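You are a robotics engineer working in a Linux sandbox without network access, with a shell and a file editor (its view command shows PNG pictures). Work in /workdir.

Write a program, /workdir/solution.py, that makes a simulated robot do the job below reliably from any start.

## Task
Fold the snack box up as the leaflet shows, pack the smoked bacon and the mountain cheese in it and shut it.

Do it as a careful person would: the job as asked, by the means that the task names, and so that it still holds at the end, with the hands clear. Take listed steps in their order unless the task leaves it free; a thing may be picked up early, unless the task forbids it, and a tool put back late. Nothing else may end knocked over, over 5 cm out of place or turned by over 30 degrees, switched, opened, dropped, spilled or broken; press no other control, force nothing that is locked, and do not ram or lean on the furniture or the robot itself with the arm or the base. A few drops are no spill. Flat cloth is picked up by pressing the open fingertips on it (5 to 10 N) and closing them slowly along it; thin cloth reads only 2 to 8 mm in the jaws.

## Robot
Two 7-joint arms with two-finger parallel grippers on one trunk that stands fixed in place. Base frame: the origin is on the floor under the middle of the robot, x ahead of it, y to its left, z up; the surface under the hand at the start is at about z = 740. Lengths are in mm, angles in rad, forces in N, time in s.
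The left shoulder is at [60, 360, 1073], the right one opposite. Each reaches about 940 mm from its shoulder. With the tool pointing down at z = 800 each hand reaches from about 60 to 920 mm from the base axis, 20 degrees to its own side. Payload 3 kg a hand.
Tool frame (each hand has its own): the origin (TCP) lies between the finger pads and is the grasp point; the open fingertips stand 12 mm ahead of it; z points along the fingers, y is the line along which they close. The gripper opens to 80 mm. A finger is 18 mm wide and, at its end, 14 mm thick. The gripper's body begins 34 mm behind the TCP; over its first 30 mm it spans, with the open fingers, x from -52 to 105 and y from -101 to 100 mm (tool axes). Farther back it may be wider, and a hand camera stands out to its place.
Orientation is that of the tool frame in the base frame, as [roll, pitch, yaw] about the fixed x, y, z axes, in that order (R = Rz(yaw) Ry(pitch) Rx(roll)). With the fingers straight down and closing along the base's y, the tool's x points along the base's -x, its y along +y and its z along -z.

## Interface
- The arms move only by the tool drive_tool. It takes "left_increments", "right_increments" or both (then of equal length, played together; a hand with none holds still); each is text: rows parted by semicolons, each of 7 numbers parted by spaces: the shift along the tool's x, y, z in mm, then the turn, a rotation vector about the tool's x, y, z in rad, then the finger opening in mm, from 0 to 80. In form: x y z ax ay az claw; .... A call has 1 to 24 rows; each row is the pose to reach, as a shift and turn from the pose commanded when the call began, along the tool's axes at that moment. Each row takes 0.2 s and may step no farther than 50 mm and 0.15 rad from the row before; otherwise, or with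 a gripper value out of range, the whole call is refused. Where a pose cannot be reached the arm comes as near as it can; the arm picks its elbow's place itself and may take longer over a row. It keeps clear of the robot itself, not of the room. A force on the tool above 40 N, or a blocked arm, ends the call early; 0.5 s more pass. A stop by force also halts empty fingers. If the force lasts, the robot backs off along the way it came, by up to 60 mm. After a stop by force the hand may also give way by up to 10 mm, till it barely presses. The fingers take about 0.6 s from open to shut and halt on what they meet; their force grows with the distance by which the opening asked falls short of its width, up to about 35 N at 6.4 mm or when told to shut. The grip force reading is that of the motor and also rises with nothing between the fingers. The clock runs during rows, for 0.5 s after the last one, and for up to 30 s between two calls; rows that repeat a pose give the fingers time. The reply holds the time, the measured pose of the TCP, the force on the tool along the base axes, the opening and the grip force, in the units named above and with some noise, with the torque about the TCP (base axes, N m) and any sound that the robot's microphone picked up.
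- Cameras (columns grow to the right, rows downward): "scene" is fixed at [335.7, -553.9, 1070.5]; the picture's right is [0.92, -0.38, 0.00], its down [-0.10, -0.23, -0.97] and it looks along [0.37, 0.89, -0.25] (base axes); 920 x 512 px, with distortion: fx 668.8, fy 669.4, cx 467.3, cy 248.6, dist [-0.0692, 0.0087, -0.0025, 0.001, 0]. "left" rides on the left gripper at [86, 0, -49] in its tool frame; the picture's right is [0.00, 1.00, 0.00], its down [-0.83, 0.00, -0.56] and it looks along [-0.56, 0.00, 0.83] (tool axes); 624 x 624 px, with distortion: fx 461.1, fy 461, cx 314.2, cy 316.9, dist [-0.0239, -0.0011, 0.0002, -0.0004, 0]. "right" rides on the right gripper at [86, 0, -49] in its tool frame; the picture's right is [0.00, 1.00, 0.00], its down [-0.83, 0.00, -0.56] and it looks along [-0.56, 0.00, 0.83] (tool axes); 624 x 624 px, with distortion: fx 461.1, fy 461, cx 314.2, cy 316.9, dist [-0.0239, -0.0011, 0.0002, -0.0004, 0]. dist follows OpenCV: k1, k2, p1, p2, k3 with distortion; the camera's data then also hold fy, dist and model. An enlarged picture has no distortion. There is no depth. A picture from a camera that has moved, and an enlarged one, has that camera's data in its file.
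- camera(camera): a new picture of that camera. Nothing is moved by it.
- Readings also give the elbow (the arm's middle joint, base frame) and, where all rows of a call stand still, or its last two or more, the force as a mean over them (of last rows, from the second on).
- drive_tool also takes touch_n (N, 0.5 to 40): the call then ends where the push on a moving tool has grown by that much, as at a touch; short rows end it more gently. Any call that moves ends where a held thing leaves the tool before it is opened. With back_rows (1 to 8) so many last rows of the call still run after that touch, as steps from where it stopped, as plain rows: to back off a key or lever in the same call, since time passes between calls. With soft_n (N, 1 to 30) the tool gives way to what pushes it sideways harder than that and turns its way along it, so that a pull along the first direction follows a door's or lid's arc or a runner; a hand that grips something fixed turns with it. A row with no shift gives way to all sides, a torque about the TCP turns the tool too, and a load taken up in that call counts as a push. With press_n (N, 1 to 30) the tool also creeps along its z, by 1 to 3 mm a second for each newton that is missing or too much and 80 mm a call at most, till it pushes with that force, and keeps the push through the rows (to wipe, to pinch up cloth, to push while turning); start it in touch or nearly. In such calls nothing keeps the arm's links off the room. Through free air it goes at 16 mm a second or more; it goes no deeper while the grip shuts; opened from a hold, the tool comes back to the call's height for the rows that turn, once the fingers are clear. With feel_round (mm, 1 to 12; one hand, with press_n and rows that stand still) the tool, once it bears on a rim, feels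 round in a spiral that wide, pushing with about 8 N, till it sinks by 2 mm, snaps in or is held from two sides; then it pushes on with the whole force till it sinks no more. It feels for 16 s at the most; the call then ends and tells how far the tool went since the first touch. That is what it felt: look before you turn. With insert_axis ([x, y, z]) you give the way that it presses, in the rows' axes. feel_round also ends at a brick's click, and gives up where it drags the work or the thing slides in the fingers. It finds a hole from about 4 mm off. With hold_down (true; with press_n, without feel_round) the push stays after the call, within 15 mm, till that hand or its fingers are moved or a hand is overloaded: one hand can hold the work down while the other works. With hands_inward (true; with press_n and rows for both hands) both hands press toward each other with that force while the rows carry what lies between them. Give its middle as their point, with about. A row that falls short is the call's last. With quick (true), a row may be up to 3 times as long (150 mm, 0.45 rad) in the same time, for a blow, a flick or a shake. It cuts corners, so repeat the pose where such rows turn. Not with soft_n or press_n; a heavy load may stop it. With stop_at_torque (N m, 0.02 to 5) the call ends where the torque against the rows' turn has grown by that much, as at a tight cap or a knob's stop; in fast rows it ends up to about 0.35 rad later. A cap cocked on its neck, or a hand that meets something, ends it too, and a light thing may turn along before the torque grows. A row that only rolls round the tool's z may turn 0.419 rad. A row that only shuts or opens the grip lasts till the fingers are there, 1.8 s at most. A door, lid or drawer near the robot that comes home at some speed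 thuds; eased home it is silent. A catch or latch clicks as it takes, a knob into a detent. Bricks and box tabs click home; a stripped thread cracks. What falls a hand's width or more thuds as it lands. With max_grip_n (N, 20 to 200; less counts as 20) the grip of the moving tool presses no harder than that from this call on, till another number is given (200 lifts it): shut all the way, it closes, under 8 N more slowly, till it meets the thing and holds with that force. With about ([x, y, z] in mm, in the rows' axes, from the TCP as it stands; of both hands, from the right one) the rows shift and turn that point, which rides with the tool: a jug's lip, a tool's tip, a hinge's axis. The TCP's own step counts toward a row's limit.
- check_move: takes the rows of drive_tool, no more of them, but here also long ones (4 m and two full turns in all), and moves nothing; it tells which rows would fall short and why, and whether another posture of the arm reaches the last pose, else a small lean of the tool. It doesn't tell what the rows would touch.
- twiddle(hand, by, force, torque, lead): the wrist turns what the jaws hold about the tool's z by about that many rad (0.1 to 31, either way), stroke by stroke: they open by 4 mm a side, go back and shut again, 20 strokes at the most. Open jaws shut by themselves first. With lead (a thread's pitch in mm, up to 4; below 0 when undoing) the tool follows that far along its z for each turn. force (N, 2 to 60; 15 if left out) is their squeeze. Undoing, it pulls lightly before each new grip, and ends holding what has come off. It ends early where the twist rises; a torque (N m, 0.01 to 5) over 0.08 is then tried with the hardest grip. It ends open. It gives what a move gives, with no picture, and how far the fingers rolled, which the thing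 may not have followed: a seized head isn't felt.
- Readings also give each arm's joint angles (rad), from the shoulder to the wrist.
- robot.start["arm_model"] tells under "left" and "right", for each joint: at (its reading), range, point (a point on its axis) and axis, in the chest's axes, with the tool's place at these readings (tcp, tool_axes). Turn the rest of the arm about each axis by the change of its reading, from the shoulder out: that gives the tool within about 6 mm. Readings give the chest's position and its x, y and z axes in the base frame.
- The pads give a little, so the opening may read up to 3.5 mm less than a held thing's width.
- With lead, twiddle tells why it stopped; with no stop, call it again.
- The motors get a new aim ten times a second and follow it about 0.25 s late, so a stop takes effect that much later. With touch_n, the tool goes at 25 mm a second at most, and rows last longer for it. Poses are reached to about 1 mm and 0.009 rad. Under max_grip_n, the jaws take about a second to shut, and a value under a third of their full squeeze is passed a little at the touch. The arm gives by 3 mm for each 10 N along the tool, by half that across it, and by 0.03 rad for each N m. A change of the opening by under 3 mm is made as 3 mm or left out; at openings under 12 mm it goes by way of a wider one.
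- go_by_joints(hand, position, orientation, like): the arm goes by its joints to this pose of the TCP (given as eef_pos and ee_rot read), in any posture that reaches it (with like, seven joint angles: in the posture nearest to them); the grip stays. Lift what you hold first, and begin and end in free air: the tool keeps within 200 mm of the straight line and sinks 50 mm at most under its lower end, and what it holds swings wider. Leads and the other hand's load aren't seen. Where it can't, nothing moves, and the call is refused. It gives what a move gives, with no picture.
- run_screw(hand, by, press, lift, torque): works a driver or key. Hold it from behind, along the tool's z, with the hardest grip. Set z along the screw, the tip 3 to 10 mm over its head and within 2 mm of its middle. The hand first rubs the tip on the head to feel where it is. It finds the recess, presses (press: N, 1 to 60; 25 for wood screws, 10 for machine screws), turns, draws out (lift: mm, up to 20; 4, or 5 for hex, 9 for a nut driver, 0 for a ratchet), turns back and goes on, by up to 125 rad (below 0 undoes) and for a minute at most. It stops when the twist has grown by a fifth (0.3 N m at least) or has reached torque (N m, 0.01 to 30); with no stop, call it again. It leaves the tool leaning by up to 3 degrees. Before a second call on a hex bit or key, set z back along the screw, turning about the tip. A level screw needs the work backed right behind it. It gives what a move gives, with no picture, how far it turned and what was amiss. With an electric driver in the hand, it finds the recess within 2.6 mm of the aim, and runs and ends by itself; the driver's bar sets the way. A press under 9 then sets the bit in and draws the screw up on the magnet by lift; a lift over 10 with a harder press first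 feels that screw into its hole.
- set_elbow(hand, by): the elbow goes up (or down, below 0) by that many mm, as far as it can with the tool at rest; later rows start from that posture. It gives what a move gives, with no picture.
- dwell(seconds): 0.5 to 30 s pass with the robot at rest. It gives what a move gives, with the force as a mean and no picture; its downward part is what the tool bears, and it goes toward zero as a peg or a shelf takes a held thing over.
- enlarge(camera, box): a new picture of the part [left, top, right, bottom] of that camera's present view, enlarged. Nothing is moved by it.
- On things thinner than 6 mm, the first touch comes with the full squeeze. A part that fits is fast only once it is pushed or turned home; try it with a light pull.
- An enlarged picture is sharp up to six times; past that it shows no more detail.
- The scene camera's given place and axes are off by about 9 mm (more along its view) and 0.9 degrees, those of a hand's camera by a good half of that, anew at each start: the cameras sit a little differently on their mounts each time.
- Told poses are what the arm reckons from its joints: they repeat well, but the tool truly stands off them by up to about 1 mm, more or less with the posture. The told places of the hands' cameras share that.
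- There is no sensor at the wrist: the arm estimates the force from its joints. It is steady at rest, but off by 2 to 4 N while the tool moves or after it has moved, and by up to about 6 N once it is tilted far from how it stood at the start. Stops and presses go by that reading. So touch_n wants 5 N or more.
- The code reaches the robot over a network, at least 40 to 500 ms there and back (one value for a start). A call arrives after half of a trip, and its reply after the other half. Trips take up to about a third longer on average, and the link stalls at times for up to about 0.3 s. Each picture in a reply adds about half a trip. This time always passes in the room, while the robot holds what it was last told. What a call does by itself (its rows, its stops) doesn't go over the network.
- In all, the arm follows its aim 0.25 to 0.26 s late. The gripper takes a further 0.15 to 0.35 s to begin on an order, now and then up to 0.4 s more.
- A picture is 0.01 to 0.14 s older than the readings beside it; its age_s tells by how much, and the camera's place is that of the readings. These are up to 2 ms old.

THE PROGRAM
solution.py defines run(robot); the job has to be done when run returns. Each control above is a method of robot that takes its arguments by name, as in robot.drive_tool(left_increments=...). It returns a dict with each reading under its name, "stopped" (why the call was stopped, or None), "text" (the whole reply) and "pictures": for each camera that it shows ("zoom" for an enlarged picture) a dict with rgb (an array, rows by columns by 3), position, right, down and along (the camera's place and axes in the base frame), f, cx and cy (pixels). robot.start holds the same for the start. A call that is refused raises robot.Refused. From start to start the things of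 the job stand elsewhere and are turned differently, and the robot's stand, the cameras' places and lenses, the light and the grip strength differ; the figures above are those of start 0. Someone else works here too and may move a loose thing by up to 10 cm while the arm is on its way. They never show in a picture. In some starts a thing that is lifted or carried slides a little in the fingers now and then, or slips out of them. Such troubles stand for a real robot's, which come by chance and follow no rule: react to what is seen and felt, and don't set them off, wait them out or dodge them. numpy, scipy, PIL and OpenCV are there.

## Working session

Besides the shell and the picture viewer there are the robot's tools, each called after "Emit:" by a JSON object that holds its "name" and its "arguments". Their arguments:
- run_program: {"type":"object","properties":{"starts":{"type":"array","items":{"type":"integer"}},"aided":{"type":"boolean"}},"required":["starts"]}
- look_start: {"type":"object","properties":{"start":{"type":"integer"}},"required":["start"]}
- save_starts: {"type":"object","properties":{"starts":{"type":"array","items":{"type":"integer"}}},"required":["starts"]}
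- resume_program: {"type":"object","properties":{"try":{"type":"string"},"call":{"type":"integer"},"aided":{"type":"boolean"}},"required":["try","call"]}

Start 0 reads:
t: 0.0
left_eef_pos: [518.7, 329.8, 998.6]
left_ee_rot: [3.142, 0.0, 3.14]
left_contact_force: [-0.1, 0.1, 0.2]
left_torque: [-0.01, -0.01, -0.01]
left_grip_width: 80.0
left_grip_force: 0.0
left_joint angles: [-0.016, -0.166, 0.08, 2.461, 0.017, 0.846, 0.051]
left_elbow: [89.0, 354.0, 1398.0]
right_eef_pos: [602.5, -109.3, 1065.8]
right_ee_rot: [-3.142, 0.0, 3.142]
right_contact_force: [-0.1, 0.1, 0.0]
right_torque: [-0.02, 0.01, 0.01]
right_grip_width: 80.0
right_grip_force: 0.1
right_joint angles: [0.34, 0.154, 0.098, 1.887, -0.016, 1.101, 0.445]
right_elbow: [179.0, -309.1, 1372.9]
chest position: [-0.1, 0.1, 1072.9]
chest axes: [[1.0, -0.0002, 0.0], [0.0002, 1.0, 0.0], [0.0, 0.0, 1.0]]
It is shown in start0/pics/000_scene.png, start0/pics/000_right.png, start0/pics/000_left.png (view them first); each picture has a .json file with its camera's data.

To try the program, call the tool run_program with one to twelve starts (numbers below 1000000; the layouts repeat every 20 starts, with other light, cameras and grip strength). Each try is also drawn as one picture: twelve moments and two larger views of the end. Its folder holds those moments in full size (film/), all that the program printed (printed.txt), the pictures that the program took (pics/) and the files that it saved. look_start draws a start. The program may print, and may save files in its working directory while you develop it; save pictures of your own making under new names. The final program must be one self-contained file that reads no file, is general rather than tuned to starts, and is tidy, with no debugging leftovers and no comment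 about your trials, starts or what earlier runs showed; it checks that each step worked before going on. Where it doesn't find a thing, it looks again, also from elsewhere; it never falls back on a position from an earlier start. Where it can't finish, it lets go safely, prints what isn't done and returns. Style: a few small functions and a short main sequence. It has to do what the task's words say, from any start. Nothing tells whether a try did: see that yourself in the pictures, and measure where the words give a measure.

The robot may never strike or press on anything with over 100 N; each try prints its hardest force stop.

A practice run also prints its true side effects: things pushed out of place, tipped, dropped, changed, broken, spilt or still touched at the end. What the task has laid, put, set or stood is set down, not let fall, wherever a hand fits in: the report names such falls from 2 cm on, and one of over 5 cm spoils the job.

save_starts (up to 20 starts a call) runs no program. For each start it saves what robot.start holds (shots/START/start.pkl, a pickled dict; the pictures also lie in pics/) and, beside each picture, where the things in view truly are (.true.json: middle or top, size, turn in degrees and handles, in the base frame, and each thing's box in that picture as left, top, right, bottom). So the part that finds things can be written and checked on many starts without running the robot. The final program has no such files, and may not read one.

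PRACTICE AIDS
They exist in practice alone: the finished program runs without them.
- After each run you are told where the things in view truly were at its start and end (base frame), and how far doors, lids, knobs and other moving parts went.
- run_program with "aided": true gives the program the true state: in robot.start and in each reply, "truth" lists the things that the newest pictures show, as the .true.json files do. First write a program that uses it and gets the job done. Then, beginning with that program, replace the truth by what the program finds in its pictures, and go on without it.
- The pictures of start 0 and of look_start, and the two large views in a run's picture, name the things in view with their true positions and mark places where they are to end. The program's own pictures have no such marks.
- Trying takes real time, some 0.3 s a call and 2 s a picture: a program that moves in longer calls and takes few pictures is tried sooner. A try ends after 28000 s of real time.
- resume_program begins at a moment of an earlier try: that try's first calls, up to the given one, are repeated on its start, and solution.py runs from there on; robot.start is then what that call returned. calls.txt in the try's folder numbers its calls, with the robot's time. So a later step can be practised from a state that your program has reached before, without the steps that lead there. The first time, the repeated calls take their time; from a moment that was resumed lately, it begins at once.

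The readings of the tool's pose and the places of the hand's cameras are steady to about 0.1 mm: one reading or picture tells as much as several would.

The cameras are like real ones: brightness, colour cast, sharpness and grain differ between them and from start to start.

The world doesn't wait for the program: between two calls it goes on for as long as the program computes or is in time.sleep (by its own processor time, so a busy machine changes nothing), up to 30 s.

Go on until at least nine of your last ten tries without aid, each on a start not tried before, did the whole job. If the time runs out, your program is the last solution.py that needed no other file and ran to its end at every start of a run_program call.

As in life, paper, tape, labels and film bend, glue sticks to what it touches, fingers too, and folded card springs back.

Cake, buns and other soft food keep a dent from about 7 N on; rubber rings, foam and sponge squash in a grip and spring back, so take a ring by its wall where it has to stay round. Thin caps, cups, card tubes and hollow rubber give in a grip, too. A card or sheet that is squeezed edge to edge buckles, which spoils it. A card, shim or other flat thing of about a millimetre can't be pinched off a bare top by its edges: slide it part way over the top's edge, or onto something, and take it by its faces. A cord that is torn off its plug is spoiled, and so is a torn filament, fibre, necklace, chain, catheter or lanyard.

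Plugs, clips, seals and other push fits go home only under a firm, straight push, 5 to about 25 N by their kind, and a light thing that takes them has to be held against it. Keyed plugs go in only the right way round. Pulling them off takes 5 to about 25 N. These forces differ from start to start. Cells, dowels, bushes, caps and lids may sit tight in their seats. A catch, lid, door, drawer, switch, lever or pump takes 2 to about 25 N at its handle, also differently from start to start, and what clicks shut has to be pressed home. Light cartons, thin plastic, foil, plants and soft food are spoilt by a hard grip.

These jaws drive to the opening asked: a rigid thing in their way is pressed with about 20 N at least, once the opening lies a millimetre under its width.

```bash
cd /workdir; ls -laR . | head -50; cat start0/pics/*.json; nproc; free -g; python3 -c "import cv2, numpy, scipy; print(cv2.__version__, numpy.__version__, scipy.__version__)"
```

```text
.:
total 16
drwxr-xr-x  4 agent agent 4096 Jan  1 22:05 .
drwxr-xr-x 22 root  root  4096 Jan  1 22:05 ..
drwxr-xr-x  2 agent agent 4096 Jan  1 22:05 pics
drwxr-xr-x  3 agent agent 4096 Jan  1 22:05 start0

./pics:
total 8
drwxr-xr-x 2 agent agent 4096 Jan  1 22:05 .
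drwxr-xr-x 4 agent agent 4096 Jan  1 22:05 ..

./start0:
total 12
drwxr-xr-x 3 agent agent 4096 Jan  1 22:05 .
drwxr-xr-x 4 agent agent 4096 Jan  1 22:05 ..
drwxr-xr-x 2 agent agent 4096 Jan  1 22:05 pics

./start0/pics:
total 1604
drwxr-xr-x 2 agent agent   4096 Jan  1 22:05 .
drwxr-xr-x 3 agent agent   4096 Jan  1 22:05 ..
-rw-r--r-- 1 agent agent    272 Jan  1  1970 000_left.json
-rw-r--r-- 1 agent agent 567839 Jan  1  1970 000_left.png
-rw-r--r-- 1 agent agent    273 Jan  1  1970 000_right.json
-rw-r--r-- 1 agent agent 464851 Jan  1  1970 000_right.png
-rw-r--r-- 1 agent agent    273 Jan  1  1970 000_scene.json
-rw-r--r-- 1 agent agent 581645 Jan  1  1970 000_scene.png
{"position": [432.5, 329.6, 1047.1], "right": [0.001, 1.0, 0.0018], "down": [0.8273, -0.0018, 0.5617], "along": [0.5618, 0.0009, -0.8273], "f": 461.1, "cx": 314.2, "cy": 316.9, "fy": 461.0, "dist": [-0.0239, -0.0011, 0.0002, -0.0004, 0], "model": "radial", "age_s": 0.042}{"position": [516.6, -110.1, 1112.7], "right": [0.0008, 1.0, 0.0023], "down": [0.8273, -0.002, 0.5619], "along": [0.5619, 0.0015, -0.8273], "f": 461.1, "cx": 314.2, "cy": 316.9, "fy": 461.0, "dist": [-0.0239, -0.0011, 0.0002, -0.0004, 0], "model": "radial", "age_s": 0.025}{"position": [335.7, -553.9, 1070.5], "right": [0.9231, -0.3845, 0.0], "down": [-0.0958, -0.2299, -0.9685], "along": [0.3724, 0.894, -0.249], "f": 668.8, "cx": 467.3, "cy": 248.6, "fy": 669.4, "dist": [-0.0692, 0.0087, -0.0025, 0.001, 0], "model": "radial", "age_s": 0.044}2
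               total        used        free      shared  buff/cache   available
Mem:               3           0           3           0           0           3
Swap:              0           0           0
4.12.0 2.3.5 1.16.1
```

View /workdir/start0/pics/000_scene.png

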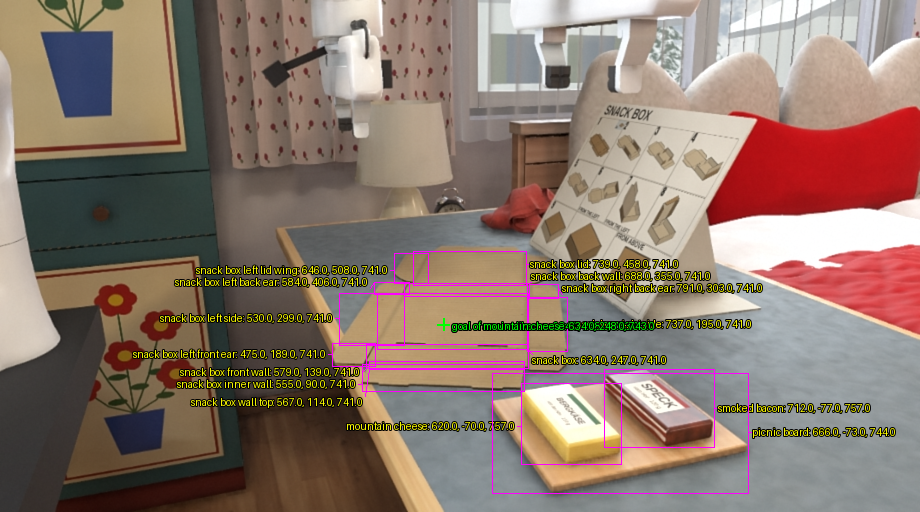

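View /workdir/start0/pics/000_right.png

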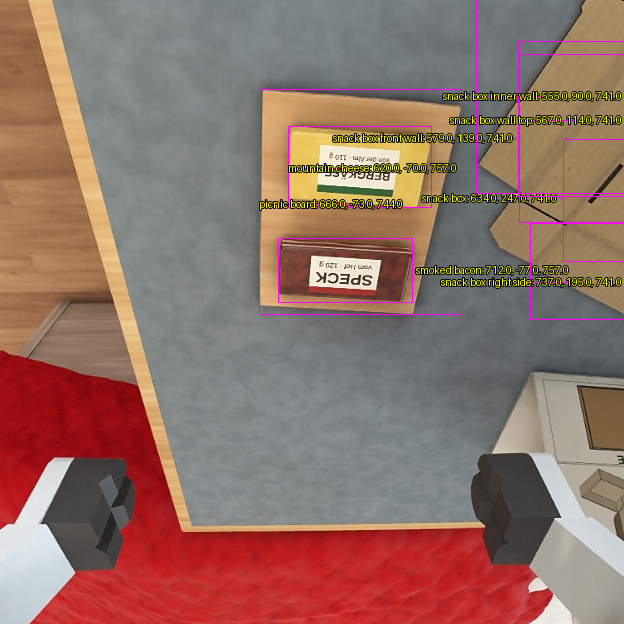

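View /workdir/start0/pics/000_left.png

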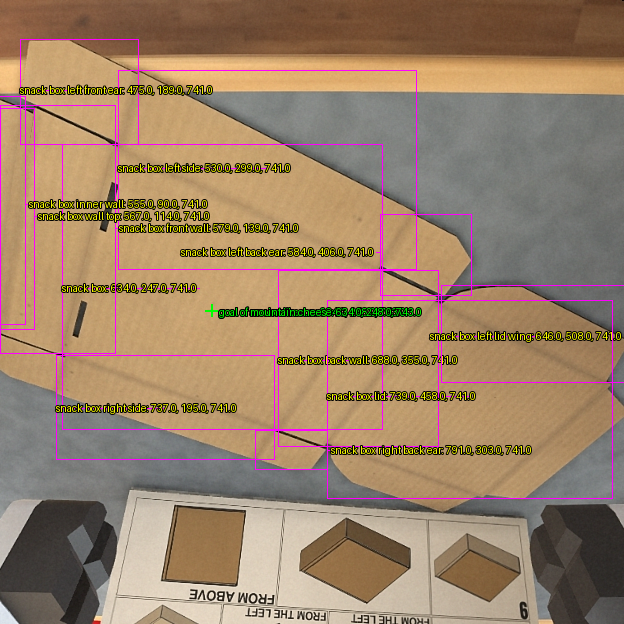

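Emit:
{"name": "save_starts", "arguments": {"starts": [0,1,2,3,4,5,6,7,8,9,10,11,12,13,14,15,16,17,18,19]}}

```text
shots/0: start.pkl, pics/000_scene.true.json, pics/000_right.true.json, pics/000_left.true.json
shots/1: start.pkl, pics/000_scene.true.json, pics/000_right.true.json, pics/000_left.true.json
shots/2: start.pkl, pics/000_scene.true.json, pics/000_right.true.json, pics/000_left.true.json
shots/3: start.pkl, pics/000_scene.true.json, pics/000_right.true.json, pics/000_left.true.json
shots/4: start.pkl, pics/000_scene.true.json, pics/000_right.true.json, pics/000_left.true.json
shots/5: start.pkl, pics/000_scene.true.json, pics/000_right.true.json, pics/000_left.true.json
shots/6: start.pkl, pics/000_scene.true.json, pics/000_right.true.json, pics/000_left.true.json
shots/7: start.pkl, pics/000_scene.true.json, pics/000_right.true.json, pics/000_left.true.json
shots/8: start.pkl, pics/000_scene.true.json, pics/000_right.true.json, pics/000_left.true.json
shots/9: start.pkl, pics/000_scene.true.json, pics/000_right.true.json, pics/000_left.true.json
shots/10: start.pkl, pics/000_scene.true.json, pics/000_right.true.json, pics/000_left.true.json
shots/11: start.pkl, pics/000_scene.true.json, pics/000_right.true.json, pics/000_left.true.json
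shots/12: start.pkl, pics/000_scene.true.json, pics/000_right.true.json, pics/000_left.true.json
shots/13: start.pkl, pics/000_scene.true.json, pics/000_right.true.json, pics/000_left.true.json
shots/14: start.pkl, pics/000_scene.true.json, pics/000_right.true.json, pics/000_left.true.json
shots/15: start.pkl, pics/000_scene.true.json, pics/000_right.true.json, pics/000_left.true.json
shots/16: start.pkl, pics/000_scene.true.json, pics/000_right.true.json, pics/000_left.true.json
shots/17: start.pkl, pics/000_scene.true.json, pics/000_right.true.json, pics/000_left.true.json
shots/18: start.pkl, pics/000_scene.true.json, pics/000_right.true.json, pics/000_left.true.json
shots/19: start.pkl, pics/000_scene.true.json, pics/000_right.true.json, pics/000_left.true.json
```

```bash
cd /workdir; ls shots/0 shots/0/pics; cat shots/0/pics/000_scene.true.json; echo; python3 -c "
import pickle
s=pickle.load(open('shots/0/start.pkl','rb'))
for k,v in s.items():
    if k=='pictures':
        for c,p in v.items(): print(c,{a:(b if a!='rgb' else b.shape) for a,b in p.items()})
    else: print(k,':',v)
"
```

```text
shots/0:
pics
start.pkl

shots/0/pics:
000_left.json
000_left.png
000_left.true.json
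000_right.json
000_right.png
000_right.true.json
000_scene.json
000_scene.png
000_scene.true.json
{"time_s": 0.0, "things": [{"name": "snack box", "centre": [634.0, 247.0, 741.0], "size": [183.0, 193.0, 3.0], "yaw": -27.0, "tilt": 0, "foot_top_z": [740.0, 743.0], "box": [377, 293, 528, 349]}, {"name": "smoked bacon", "centre": [712.0, -77.0, 757.0], "size": [115.0, 50.0, 19.0], "yaw": -94.0, "tilt": 0, "foot_top_z": [748.0, 767.0], "box": [604, 369, 714, 447]}, {"name": "snack box inside", "top": [634.0, 248.0, 743.0], "size": [156.0, 156.0], "yaw": -27.0}, {"name": "mountain cheese", "centre": [620.0, -70.0, 757.0], "size": [105.0, 52.0, 19.0], "yaw": -94.0, "tilt": 0, "foot_top_z": [748.0, 767.0], "box": [521, 383, 621, 464]}, {"name": "snack box left side", "centre": [530.0, 299.0, 741.0], "moves": "turns", "axis": [0.45, 0.89, 0.0], "pivot": [552.0, 288.0, 741.0], "now": 0.0, "shut_open": [90.0, 0.0], "box": [339, 293, 404, 345]}, {"name": "snack box left back ear", "centre": [584.0, 406.0, 741.0], "handles": [[602.0, 420.0, 741.0]], "moves": "turns", "axis": [0.89, -0.45, 0.0], "pivot": [571.0, 382.0, 741.0], "now": 0.0, "shut_open": [90.0, 0.0], "box": [374, 282, 409, 294]}, {"name": "snack box left front ear", "centre": [475.0, 189.0, 741.0], "handles": [[474.0, 164.0, 741.0]], "moves": "turns", "axis": [-0.89, 0.45, 0.0], "pivot": [488.0, 216.0, 741.0], "now": -0.0, "shut_open": [90.0, 0.0], "box": [332, 343, 375, 366]}, {"name": "snack box back wall", "centre": [688.0, 355.0, 741.0], "moves": "turns", "axis": [0.89, -0.45, 0.0], "pivot": [677.0, 333.0, 741.0], "now": -0.0, "shut_open": [90.0, 0.0], "box": [404, 283, 527, 296]}, {"name": "snack box front wall", "centre": [579.0, 139.0, 741.0], "moves": "turns", "axis": [-0.89, 0.45, 0.0], "pivot": [590.0, 160.0,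 741.0], "now": -0.0, "shut_open": [90.0, 0.0], "box": [366, 344, 528, 368]}, {"name": "picnic board", "centre": [666.0, -73.0, 744.0], "size": [150.0, 190.0, 8.0], "yaw": -94.0, "tilt": 0, "foot_top_z": [740.0, 748.0], "box": [492, 373, 748, 493]}, {"name": "snack box left lid wing", "centre": [646.0, 508.0, 741.0], "handles": [[639.0, 524.0, 741.0]], "moves": "turns", "axis": [0.45, 0.89, 0.0], "pivot": [662.0, 497.0, 741.0], "now": 0.0, "shut_open": [90.0, 0.0], "box": [394, 253, 428, 283]}, {"name": "snack box wall top", "centre": [567.0, 114.0, 741.0], "moves": "turns", "axis": [-0.89, 0.45, 0.0], "pivot": [569.0, 118.0, 741.0], "now": -0.0, "shut_open": [90.0, 0.0], "box": [369, 361, 524, 369]}, {"name": "snack box inner wall", "centre": [555.0, 90.0, 741.0], "handles": [[548.0, 76.0, 741.0]], "moves": "turns", "axis": [-0.89, 0.45, 0.0], "pivot": [566.0, 111.0, 741.0], "now": 0.0, "shut_open": [90.0, 0.0], "box": [362, 364, 524, 391]}, {"name": "snack box lid", "centre": [739.0, 458.0, 741.0], "moves": "turns", "axis": [0.89, -0.45, 0.0], "pivot": [698.0, 376.0, 741.0], "now": 0.0, "shut_open": [90.0, 0.0], "box": [413, 251, 526, 285]}, {"name": "snack box right side", "centre": [737.0, 195.0, 741.0], "moves": "turns", "axis": [-0.45, -0.89, 0.0], "pivot": [715.0, 206.0, 741.0], "now": 0.0, "shut_open": [90.0, 0.0], "box": [527, 297, 567, 351]}, {"name": "snack box right back ear", "centre": [791.0, 303.0, 741.0], "handles": [[796.0, 323.0, 741.0]], "moves": "turns", "axis": [0.89, -0.45, 0.0], "pivot": [779.0, 278.0, 741.0], "now": 0.0, "shut_open": [90.0, 0.0], "box": [529, 284, 558, 298]}]}
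stopped : None
text : t: 0.0
left_eef_pos: [518.7, 329.8, 998.6]
left_ee_rot: [3.142, 0.0, 3.14]
left_contact_force: [-0.1, 0.1, 0.2]
left_torque: [-0.01, -0.01, -0.01]
left_grip_width: 80.0
left_grip_force: 0.0
left_joint angles: [-0.016, -0.166, 0.08, 2.461, 0.017, 0.846, 0.051]
left_elbow: [89.0, 354.0, 1398.0]
right_eef_pos: [602.5, -109.3, 1065.8]
right_ee_rot: [-3.142, 0.0, 3.142]
right_contact_force: [-0.1, 0.1, 0.0]
right_torque: [-0.02, 0.01, 0.01]
right_grip_width: 80.0
right_grip_force: 0.1
right_joint angles: [0.34, 0.154, 0.098, 1.887, -0.016, 1.101, 0.445]
right_elbow: [179.0, -309.1, 1372.9]
chest position: [-0.1, 0.1, 1072.9]
chest axes: [[1.0, -0.0002, 0.0], [0.0002, 1.0, 0.0], [0.0, 0.0, 1.0]]
t : 0.0
left_eef_pos : [518.7, 329.8, 998.6]
left_ee_rot : [3.142, 0.0, 3.14]
left_contact_force : [-0.1, 0.1, 0.2]
left_torque : [-0.01, -0.01, -0.01]
left_grip_width : 80.0
left_grip_force : 0.0
left_joint angles : [-0.016, -0.166, 0.08, 2.461, 0.017, 0.846, 0.051]
left_elbow : [89.0, 354.0, 1398.0]
right_eef_pos : [602.5, -109.3, 1065.8]
right_ee_rot : [-3.142, 0.0, 3.142]
right_contact_force : [-0.1, 0.1, 0.0]
right_torque : [-0.02, 0.01, 0.01]
right_grip_width : 80.0
right_grip_force : 0.1
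right_joint angles : [0.34, 0.154, 0.098, 1.887, -0.016, 1.101, 0.445]
right_elbow : [179.0, -309.1, 1372.9]
chest position : [-0.1, 0.1, 1072.9]
chest axes : [[1.0, -0.0002, 0.0], [0.0002, 1.0, 0.0], [0.0, 0.0, 1.0]]
scene {'position': array([ 335.7, -553.9, 1070.5]), 'right': array([ 0.9231, -0.3845,  0.    ]), 'down': array([-0.0958, -0.2299, -0.9685]), 'along': array([ 0.3724,  0.894 , -0.249 ]), 'f': 668.8, 'cx': 467.3, 'cy': 248.6, 'fy': 669.4, 'dist': array([-0.0692,  0.0087, -0.0025,  0.001 ,  0.    ]), 'model': 'radial', 'age_s': 0.044, 'rgb': (512, 920, 3)}
right {'position': array([ 516.6, -110.1, 1112.7]), 'right': array([8.0e-04, 1.0e+00, 2.3e-03]), 'down': array([ 0.8273, -0.002 ,  0.5619]), 'along': array([ 0.5619,  0.0015, -0.8273]), 'f': 461.1, 'cx': 314.2, 'cy': 316.9, 'fy': 461.0, 'dist': array([-0.0239, -0.0011,  0.0002, -0.0004,  0.    ]), 'model': 'radial', 'age_s': 0.025, 'rgb': (624, 624, 3)}
left {'position': array([ 432.5,  329.6, 1047.1]), 'right': array([0.001 , 1.    , 0.0018]), 'down': array([ 0.8273, -0.0018,  0.5617]), 'along': array([ 0.5618,  0.0009, -0.8273]), 'f': 461.1, 'cx': 314.2, 'cy': 316.9, 'fy': 461.0, 'dist': array([-0.0239, -0.0011,  0.0002, -0.0004,  0.    ]), 'model': 'radial', 'age_s': 0.042, 'rgb': (624, 624, 3)}
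arm_model : {'left': {'at': [-0.01536, -0.16563, 0.08046, 2.46022, 0.01763, 0.84648, 0.05131], 'range': [[-2.86234, 2.86234], [-1.72788, 1.72788], [-2.86234, 2.86234], [0.10472, 3.03687], [-2.86234, 2.86234], [-0.57596, 3.12414], [-3.64774, 2.07694]], 'point': [[60.0, 360.0, 0.0], [60.0, 360.0, 0.0], [7.9, 359.2, 311.7], [89.1, 353.8, 325.2], [430.8, 334.4, 132.6], [430.8, 334.4, 132.6], [518.7, 329.8, 25.6]], 'axis': [[0.0, 0.0, -1.0], [-0.0153, 0.9999, 0.0], [0.1648, 0.0025, -0.9863], [0.064, 0.9979, 0.0133], [-0.748, 0.0392, 0.6626], [0.0523, 0.9986, 0.0], [0.0, 0.0, 1.0]], 'slides': [False, False, False, False, False, False, False], 'tcp': [518.7, 329.8, -74.4], 'tool_axes': [[-1.0, 0.001, 0.0], [0.001, 1.0, 0.0], [0.0, 0.0, -1.0]]}, 'right': {'at': [0.34104, 0.15376, 0.09704, 1.88688, -0.01641, 1.10165, 0.44506], 'range': [[-2.86234, 2.86234], [-1.72788, 1.72788], [-2.86234, 2.86234], [0.10472, 3.03687], [-2.86234, 2.86234], [-0.57596, 3.12414], [-3.64774, 2.07694]], 'point': [[60.0, -360.0, 0.0], [60.0, -360.0, 0.0], [105.6, -343.8, 312.3], [179.4, -309.1, 299.7], [522.9, -147.0, 199.7], [522.9, -147.0, 199.7], [602.4, -109.2, 92.7]], 'axis': [[0.0, 0.0, 1.0], [-0.3344, 0.9424, 0.0], [0.1443, 0.0512, 0.9882], [-0.4232, 0.9059, 0.0148], [0.8053, 0.3836, -0.452], [-0.4299, 0.9029, 0.0001], [0.0001, 0.0002, -1.0]], 'slides': [False, False, False, False, False, False, False], 'tcp': [602.4, -109.2, -7.3], 'tool_axes': [[-1.0, 0.0006, -0.0001], [0.0006, 1.0, 0.0002], [0.0001, 0.0002, -1.0]]}}
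```

```bash
cd /workdir; mkdir -p view; python3 -c "
import cv2,numpy as np
for k in range(2):
    ims=[cv2.resize(cv2.imread(f'shots/{i}/pics/000_scene.png'),(644,358)) for i in range(k*10,k*10+10)]
    for i,im in enumerate(ims): cv2.putText(im,str(k*10+i),(5,30),0,1,(0,255,0),2)
    ims+= [np.zeros_like(ims[0])]*2
    cv2.imwrite(f'view/scenes{k}.png',np.vstack([np.hstack(ims[r*3:r*3+3]) for r in range(4)]))
"
```

```text
(no output)
```

View /workdir/view/scenes0.png

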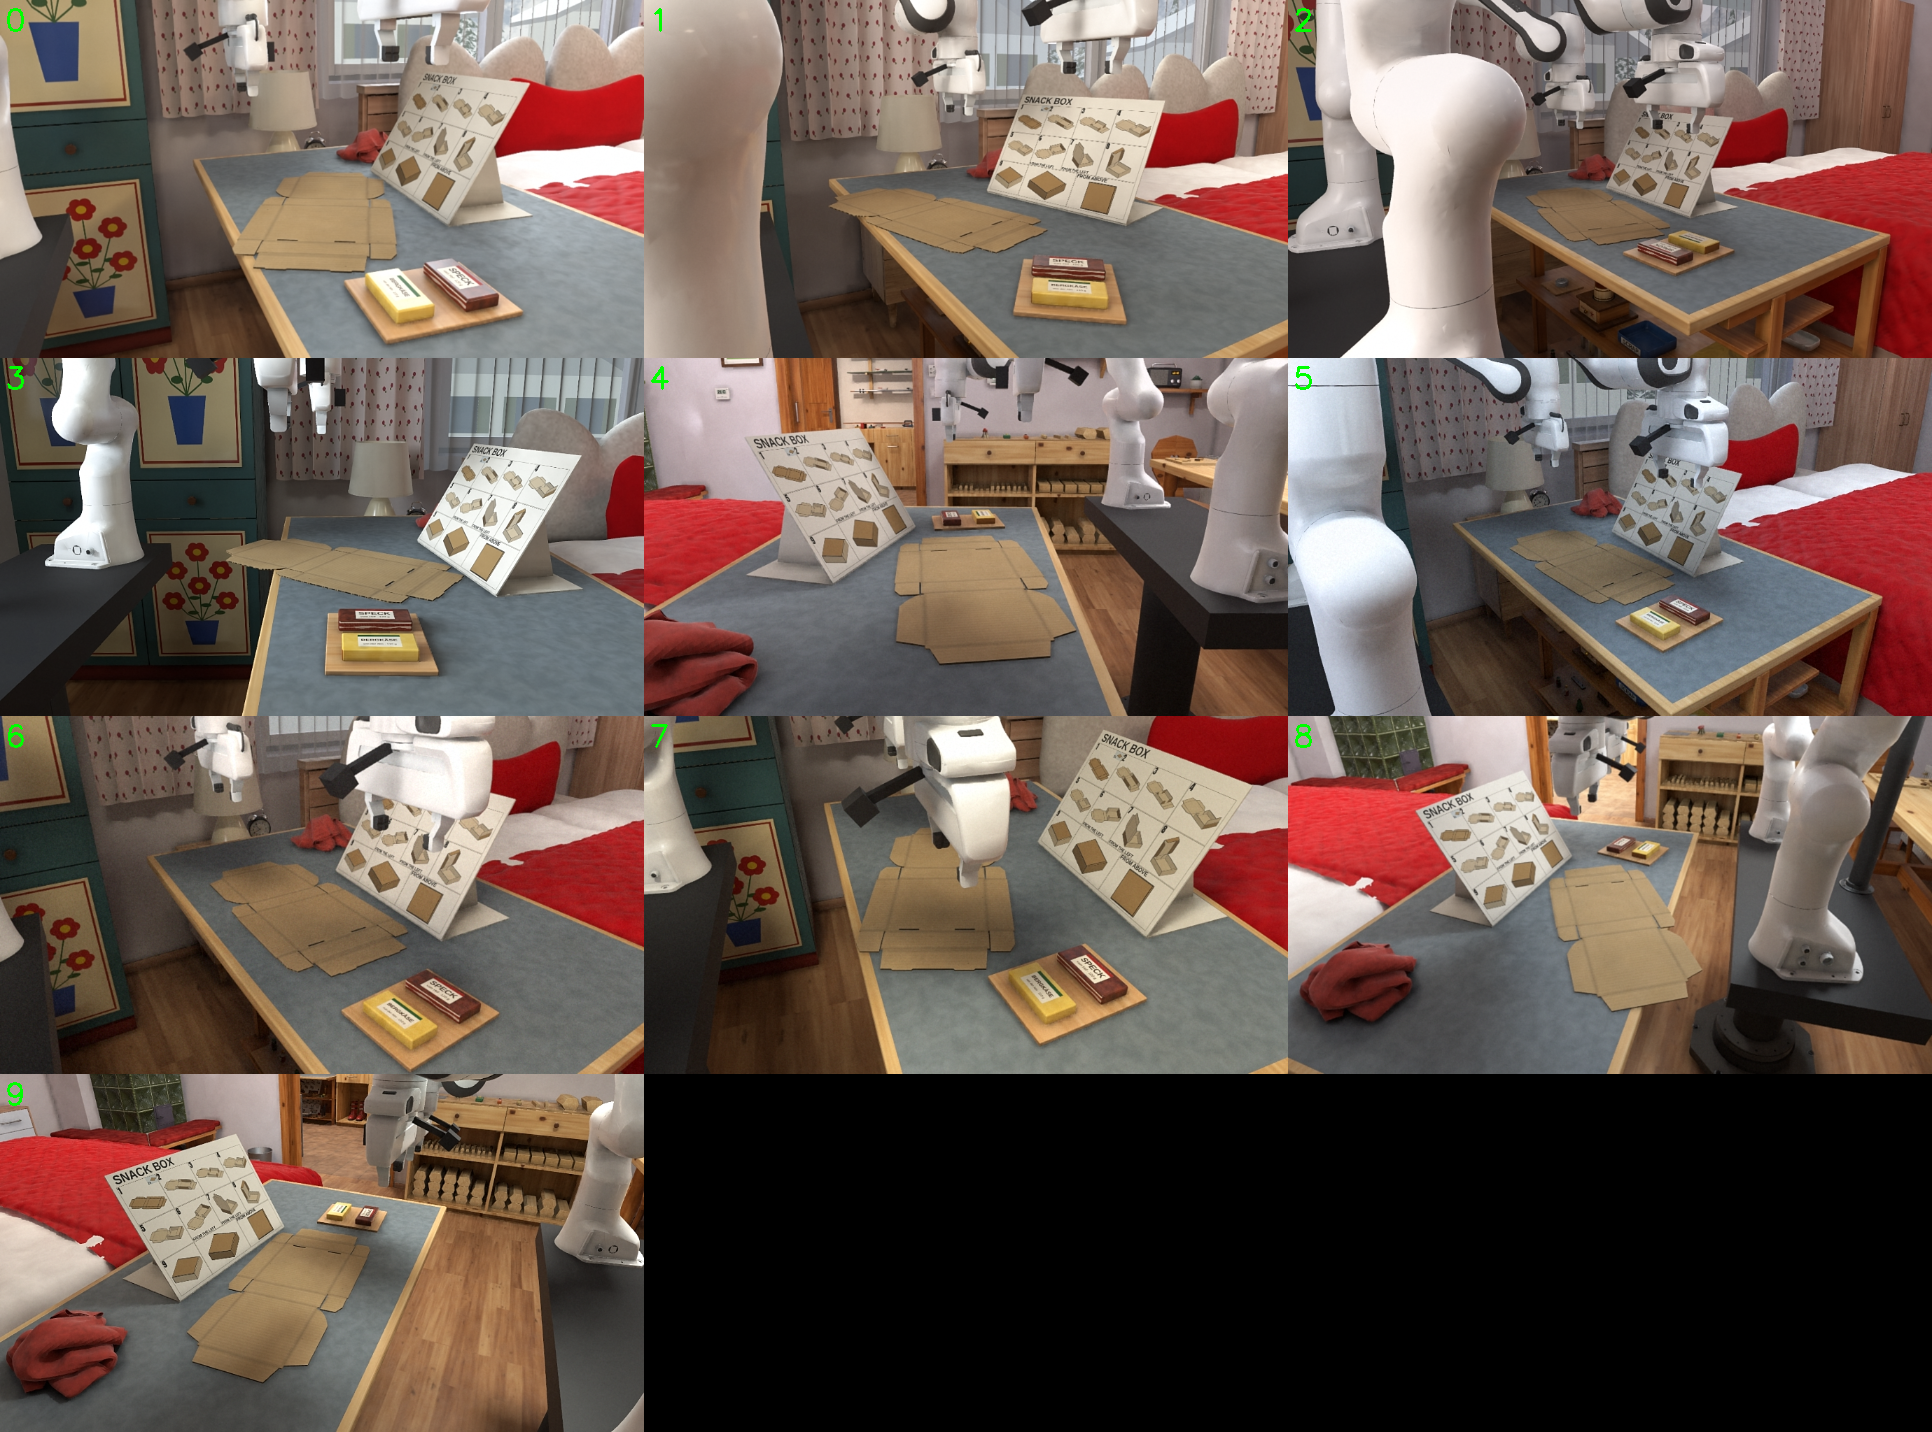

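View /workdir/view/scenes1.png

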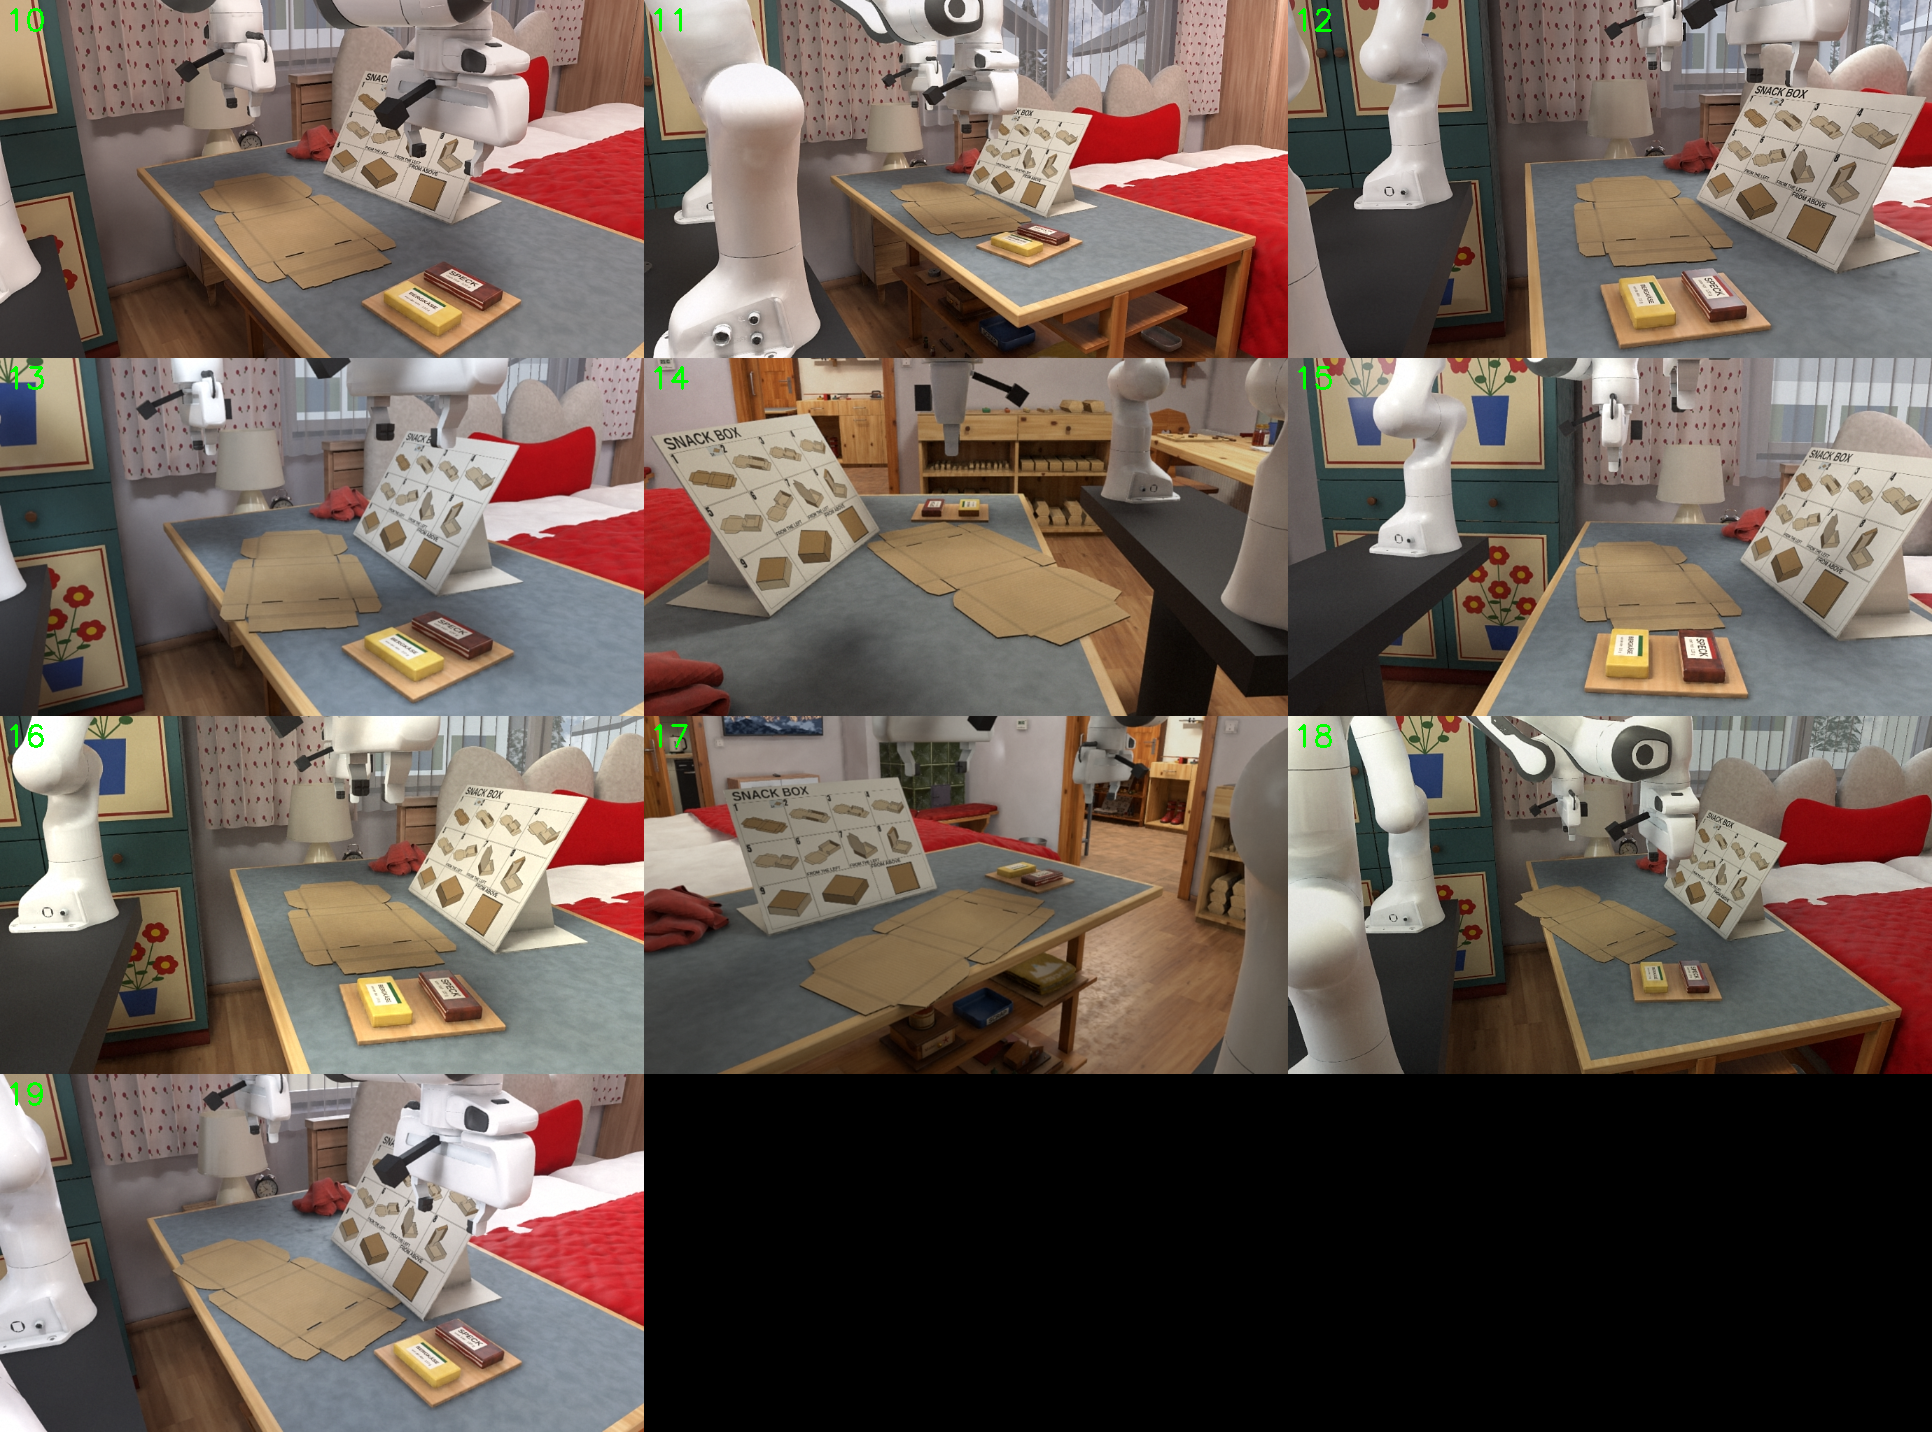

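```bash
cd /workdir; cat > tab.py <<'E'
import json,glob,pickle,numpy as np
for i in range(20):
    T={}
    for c in ['scene','left','right']:
        for t in json.load(open(f'shots/{i}/pics/000_{c}.true.json'))['things']: T[t['name']]=t
    s=pickle.load(open(f'shots/{i}/start.pkl','rb'))
    b=T['snack box']
    print(i,'box',b['centre'],b['size'],b['yaw'],'| bacon',T['smoked bacon']['centre'],T['smoked bacon']['size'],T['smoked bacon']['yaw'],'| cheese',T['mountain cheese']['centre'],T['mountain cheese']['size'],T['mountain cheese']['yaw'], 'L',s['left_eef_pos'],'R',s['right_eef_pos'])
    if i==0: names=set(T)
    if set(T)-names: print(set(T)-names, [T[n] for n in set(T)-names]); names|=set(T)
E
python3 tab.py
cat > solution.py <<'E'
import numpy as np
def run(robot):
    s=robot.start
    r=robot.enlarge(camera='scene',box=[110,80,420,330])
    print(r['text'])
    r=robot.enlarge(camera='scene',box=[120,100,270,200])
    r=robot.enlarge(camera='scene',box=[220,90,370,190])
    r=robot.enlarge(camera='scene',box=[130,170,280,270])
    r=robot.enlarge(camera='scene',box=[230,150,380,250])
    r=robot.enlarge(camera='scene',box=[140,220,290,320])
    r=robot.enlarge(camera='scene',box=[260,200,410,300])
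E
```

```text
0 box [634.0, 247.0, 741.0] [183.0, 193.0, 3.0] -27.0 | bacon [712.0, -77.0, 757.0] [115.0, 50.0, 19.0] -94.0 | cheese [620.0, -70.0, 757.0] [105.0, 52.0, 19.0] -94.0 L [518.7, 329.8, 998.6] R [602.5, -109.3, 1065.8]
1 box [527.0, 232.0, 741.0] [183.0, 193.0, 3.0] 21.0 | bacon [569.0, -127.0, 757.0] [115.0, 50.0, 19.0] -37.0 | cheese [513.0, -200.0, 757.0] [105.0, 52.0, 19.0] -37.0 L [570.5, 284.0, 986.8] R [565.1, -158.0, 1075.6]
{'snack box right front ear', 'snack box right lid wing'} [{'name': 'snack box right front ear', 'centre': [679.0, 159.0, 741.0], 'handles': [[683.0, 136.0, 741.0]], 'moves': 'turns', 'axis': [-0.93, -0.36, 0.0], 'pivot': [669.0, 186.0, 741.0], 'now': -0.0, 'shut_open': [90.0, 0.0], 'box': [621, 243, 635, 278]}, {'name': 'snack box right lid wing', 'centre': [541.0, 493.0, 741.0], 'handles': [[549.0, 508.0, 741.0]], 'moves': 'turns', 'axis': [0.36, -0.93, 0.0], 'pivot': [524.0, 484.0, 741.0], 'now': 0.0, 'shut_open': [90.0, 0.0]}]
2 box [618.0, 142.0, 741.0] [183.0, 193.0, 3.0] -12.0 | bacon [556.0, -183.0, 757.0] [115.0, 50.0, 19.0] 94.0 | cheese [648.0, -176.0, 757.0] [105.0, 52.0, 19.0] 94.0 L [586.7, 240.2, 991.9] R [517.9, -241.5, 1026.2]
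3 box [662.0, 243.0, 741.0] [183.0, 193.0, 3.0] 53.0 | bacon [642.0, -59.0, 757.0] [115.0, 50.0, 19.0] -4.0 | cheese [637.0, -151.0, 757.0] [105.0, 52.0, 19.0] -4.0 L [567.5, 297.1, 1049.7] R [507.6, -162.4, 1066.0]
{'snack box lid flap'} [{'name': 'snack box lid flap', 'centre': [385.0, 453.0, 741.0], 'handles': [[375.0, 460.0, 741.0]], 'moves': 'turns', 'axis': [0.61, 0.8, 0.0], 'pivot': [401.0, 441.0, 741.0], 'now': -0.0, 'shut_open': [90.0, 0.0]}]
4 box [559.0, 274.0, 741.0] [183.0, 193.0, 3.0] 10.0 | bacon [622.0, -63.0, 757.0] [115.0, 50.0, 19.0] -80.0 | cheese [532.0, -79.0, 757.0] [105.0, 52.0, 19.0] -80.0 L [449.2, 311.0, 1038.0] R [626.8, -161.5, 974.7]
5 box [683.0, 46.0, 741.0] [183.0, 193.0, 3.0] 5.0 | bacon [694.0, -275.0, 757.0] [115.0, 50.0, 19.0] -86.0 | cheese [602.0, -282.0, 757.0] [105.0, 52.0, 19.0] -86.0 L [590.9, 171.1, 1041.6] R [625.2, -313.7, 1080.8]
6 box [680.0, 127.0, 741.0] [183.0, 193.0, 3.0] 0.0 | bacon [702.0, -226.0, 757.0] [115.0, 50.0, 19.0] -87.0 | cheese [610.0, -231.0, 757.0] [105.0, 52.0, 19.0] -87.0 L [546.3, 226.6, 1016.8] R [592.5, -236.5, 1047.0]
7 box [584.0, 38.0, 741.0] [183.0, 193.0, 3.0] -19.0 | bacon [741.0, -258.0, 757.0] [115.0, 50.0, 19.0] -84.0 | cheese [650.0, -268.0, 757.0] [105.0, 52.0, 19.0] -84.0 L [551.0, 187.2, 998.7] R [517.0, -278.9, 1010.8]
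8 box [484.0, 273.0, 741.0] [183.0, 193.0, 3.0] 31.0 | bacon [544.0, -63.0, 757.0] [115.0, 50.0, 19.0] -103.0 | cheese [454.0, -42.0, 757.0] [105.0, 52.0, 19.0] -103.0 L [503.1, 350.3, 1020.4] R [603.7, -157.4, 988.0]
{'leaflet'} [{'name': 'leaflet', 'centre': [784.0, 251.0, 873.0], 'size': [420.0, 193.0, 265.0], 'yaw': -93.0, 'tilt': 0, 'foot_top_z': [740.0, 1005.0], 'box': [512, 281, 635, 486]}]
9 box [728.0, 54.0, 741.0] [183.0, 193.0, 3.0] 5.0 | bacon [674.0, -275.0, 757.0] [115.0, 50.0, 19.0] 95.0 | cheese [765.0, -267.0, 757.0] [105.0, 52.0, 19.0] 95.0 L [512.4, 118.2, 1035.3] R [547.1, -259.0, 977.4]
10 box [586.0, 232.0, 741.0] [183.0, 193.0, 3.0] -6.0 | bacon [675.0, -107.0, 757.0] [115.0, 50.0, 19.0] -87.0 | cheese [583.0, -112.0, 757.0] [105.0, 52.0, 19.0] -87.0 L [491.3, 257.9, 1001.8] R [596.5, -119.4, 981.9]
11 box [611.0, 36.0, 741.0] [183.0, 193.0, 3.0] -7.0 | bacon [656.0, -256.0, 757.0] [115.0, 50.0, 19.0] -76.0 | cheese [567.0, -278.0, 757.0] [105.0, 52.0, 19.0] -76.0 L [541.9, 140.6, 1031.7] R [461.5, -291.0, 1010.5]
12 box [546.0, 71.0, 741.0] [183.0, 193.0, 3.0] -4.0 | bacon [553.0, -264.0, 757.0] [115.0, 50.0, 19.0] -91.0 | cheese [461.0, -263.0, 757.0] [105.0, 52.0, 19.0] -91.0 L [592.7, 142.5, 1051.8] R [601.6, -300.0, 1046.9]
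13 box [621.0, 120.0, 741.0] [183.0, 193.0, 3.0] -22.0 | bacon [715.0, -209.0, 757.0] [115.0, 50.0, 19.0] -85.0 | cheese [623.0, -217.0, 757.0] [105.0, 52.0, 19.0] -85.0 L [474.9, 195.0, 1009.1] R [569.4, -288.5, 1055.3]
14 box [550.0, 113.0, 741.0] [183.0, 193.0, 3.0] 33.0 | bacon [617.0, -175.0, 757.0] [115.0, 50.0, 19.0] -92.0 | cheese [525.0, -173.0, 757.0] [105.0, 52.0, 19.0] -92.0 L [548.6, 298.7, 985.4] R [599.3, -324.2, 1078.3]
15 box [609.0, 96.0, 741.0] [183.0, 193.0, 3.0] 9.0 | bacon [670.0, -207.0, 757.0] [115.0, 50.0, 19.0] -91.0 | cheese [578.0, -205.0, 757.0] [105.0, 52.0, 19.0] -91.0 L [539.1, 148.9, 976.2] R [634.5, -223.6, 1075.0]
16 box [634.0, 102.0, 741.0] [183.0, 193.0, 3.0] -4.0 | bacon [644.0, -223.0, 757.0] [115.0, 50.0, 19.0] -98.0 | cheese [553.0, -210.0, 757.0] [105.0, 52.0, 19.0] -98.0 L [635.4, 211.1, 999.6] R [513.1, -276.5, 1044.4]
17 box [679.0, 139.0, 741.0] [183.0, 193.0, 3.0] 15.0 | bacon [737.0, -176.0, 757.0] [115.0, 50.0, 19.0] 88.0 | cheese [829.0, -179.0, 757.0] [105.0, 52.0, 19.0] 88.0 L [577.4, 295.0, 1063.0] R [628.6, -244.1, 972.9]
18 box [583.0, 186.0, 741.0] [183.0, 193.0, 3.0] 25.0 | bacon [709.0, -139.0, 757.0] [115.0, 50.0, 19.0] -102.0 | cheese [619.0, -119.0, 757.0] [105.0, 52.0, 19.0] -102.0 L [502.3, 313.4, 991.8] R [599.7, -180.7, 1051.6]
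19 box [507.0, 193.0, 741.0] [183.0, 193.0, 3.0] 16.0 | bacon [673.0, -101.0, 757.0] [115.0, 50.0, 19.0] -90.0 | cheese [581.0, -102.0, 757.0] [105.0, 52.0, 19.0] -90.0 L [496.8, 321.0, 1058.2] R [554.2, -145.7, 1026.9]
```

Emit:
{"name": "run_program", "arguments": {"starts": [17], "aided": true}}

```text
start 17: the program ran to its end; ended at 1 s after 7 calls; force stops 0; side effects: none; picture: runs/002_start17/film.png
truly, at the start (base frame, mm): snack box middle [679.0, 139.0, 741.0], turned 15.0 degrees; smoked bacon middle [737.0, -176.0, 757.0], turned 88.0 degrees; snack box inside top [679.0, 141.0, 743.0], turned 15.0 degrees; mountain cheese middle [829.0, -179.0, 757.0], turned 88.0 degrees; picnic board middle [783.0, -177.0, 744.0], turned 88.0 degrees; snack box inner wall middle [724.0, -30.0, 741.0], turned to 0.0 degrees (shut 90.0, open 0.0); snack box left lid wing middle [516.0, 344.0, 741.0], turned to 0.0 degrees (shut 90.0, open 0.0); snack box left back ear middle [537.0, 226.0, 741.0], turned to 0.0 degrees (shut 90.0, open 0.0); snack box left front ear middle [598.0, -8.0, 741.0], turned to -0.0 degrees (shut 90.0, open 0.0); snack box back wall middle [648.0, 256.0, 741.0], turned to -0.0 degrees (shut 90.0, open 0.0); snack box lid middle [619.0, 368.0, 741.0], turned to 0.0 degrees (shut 90.0, open 0.0); snack box wall top middle [717.0, -4.0, 741.0], turned to -0.0 degrees (shut 90.0, open 0.0); snack box front wall middle [710.0, 22.0, 741.0], turned to -0.0 degrees (shut 90.0, open 0.0); snack box right lid wing middle [721.0, 398.0, 741.0], turned to 0.0 degrees (shut 90.0, open 0.0); snack box lid flap middle [591.0, 475.0, 741.0], turned to 0.0 degrees (shut 90.0, open 0.0); snack box right back ear middle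 [760.0, 285.0, 741.0], turned to 0.0 degrees (shut 90.0, open 0.0)
truly, at the end (base frame, mm): snack box middle [679.0, 139.0, 741.0], turned 15.0 degrees; smoked bacon middle [737.0, -176.0, 757.0], turned 88.0 degrees; snack box inside top [679.0, 141.0, 743.0], turned 15.0 degrees; mountain cheese middle [829.0, -179.0, 757.0], turned 88.0 degrees; picnic board middle [783.0, -177.0, 744.0], turned 88.0 degrees; snack box inner wall middle [724.0, -30.0, 741.0], turned to 0.0 degrees (shut 90.0, open 0.0); snack box left lid wing middle [516.0, 344.0, 741.0], turned to 0.0 degrees (shut 90.0, open 0.0); snack box left back ear middle [537.0, 226.0, 741.0], turned to 0.0 degrees (shut 90.0, open 0.0); snack box left front ear middle [598.0, -8.0, 741.0], turned to -0.0 degrees (shut 90.0, open 0.0); snack box back wall middle [648.0, 256.0, 741.0], turned to -0.0 degrees (shut 90.0, open 0.0); snack box lid middle [619.0, 368.0, 741.0], turned to 0.0 degrees (shut 90.0, open 0.0); snack box wall top middle [717.0, -4.0, 741.0], turned to -0.0 degrees (shut 90.0, open 0.0); snack box front wall middle [710.0, 22.0, 741.0], turned to -0.0 degrees (shut 90.0, open 0.0); snack box right lid wing middle [721.0, 398.0, 741.0], turned to 0.0 degrees (shut 90.0, open 0.0); snack box lid flap middle [591.0, 475.0, 741.0], turned to 0.0 degrees (shut 90.0, open 0.0); snack box right back ear middle [760.0, 285.0, 741.0], turned to 0.0 degrees (shut 90.0, open 0.0)
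truly, parts that move: snack box inner wall turns from 90 (shut) to 0 (open) degrees: 0 at the start, 0 to 0 on the way, 0 at the end; snack box left lid wing turns from 90 (shut) to 0 (open) degrees: 0 at the start, 0 to 0 on the way, 0 at the end; snack box left back ear turns from 90 (shut) to 0 (open) degrees: 0 at the start, 0 to 0 on the way, 0 at the end; snack box left front ear turns from 90 (shut) to 0 (open) degrees: -0 at the start, -0 to -0 on the way, -0 at the end; snack box back wall turns from 90 (shut) to 0 (open) degrees: -0 at the start, -0 to -0 on the way, -0 at the end; snack box lid turns from 90 (shut) to 0 (open) degrees: 0 at the start, 0 to 0 on the way, 0 at the end; snack box wall top turns from 90 (shut) to 0 (open) degrees: -0 at the start, -0 to -0 on the way, -0 at the end; snack box front wall turns from 90 (shut) to 0 (open) degrees: -0 at the start, -0 to -0 on the way, -0 at the end
2.00 times; it has an f, cx and cy of its own
```

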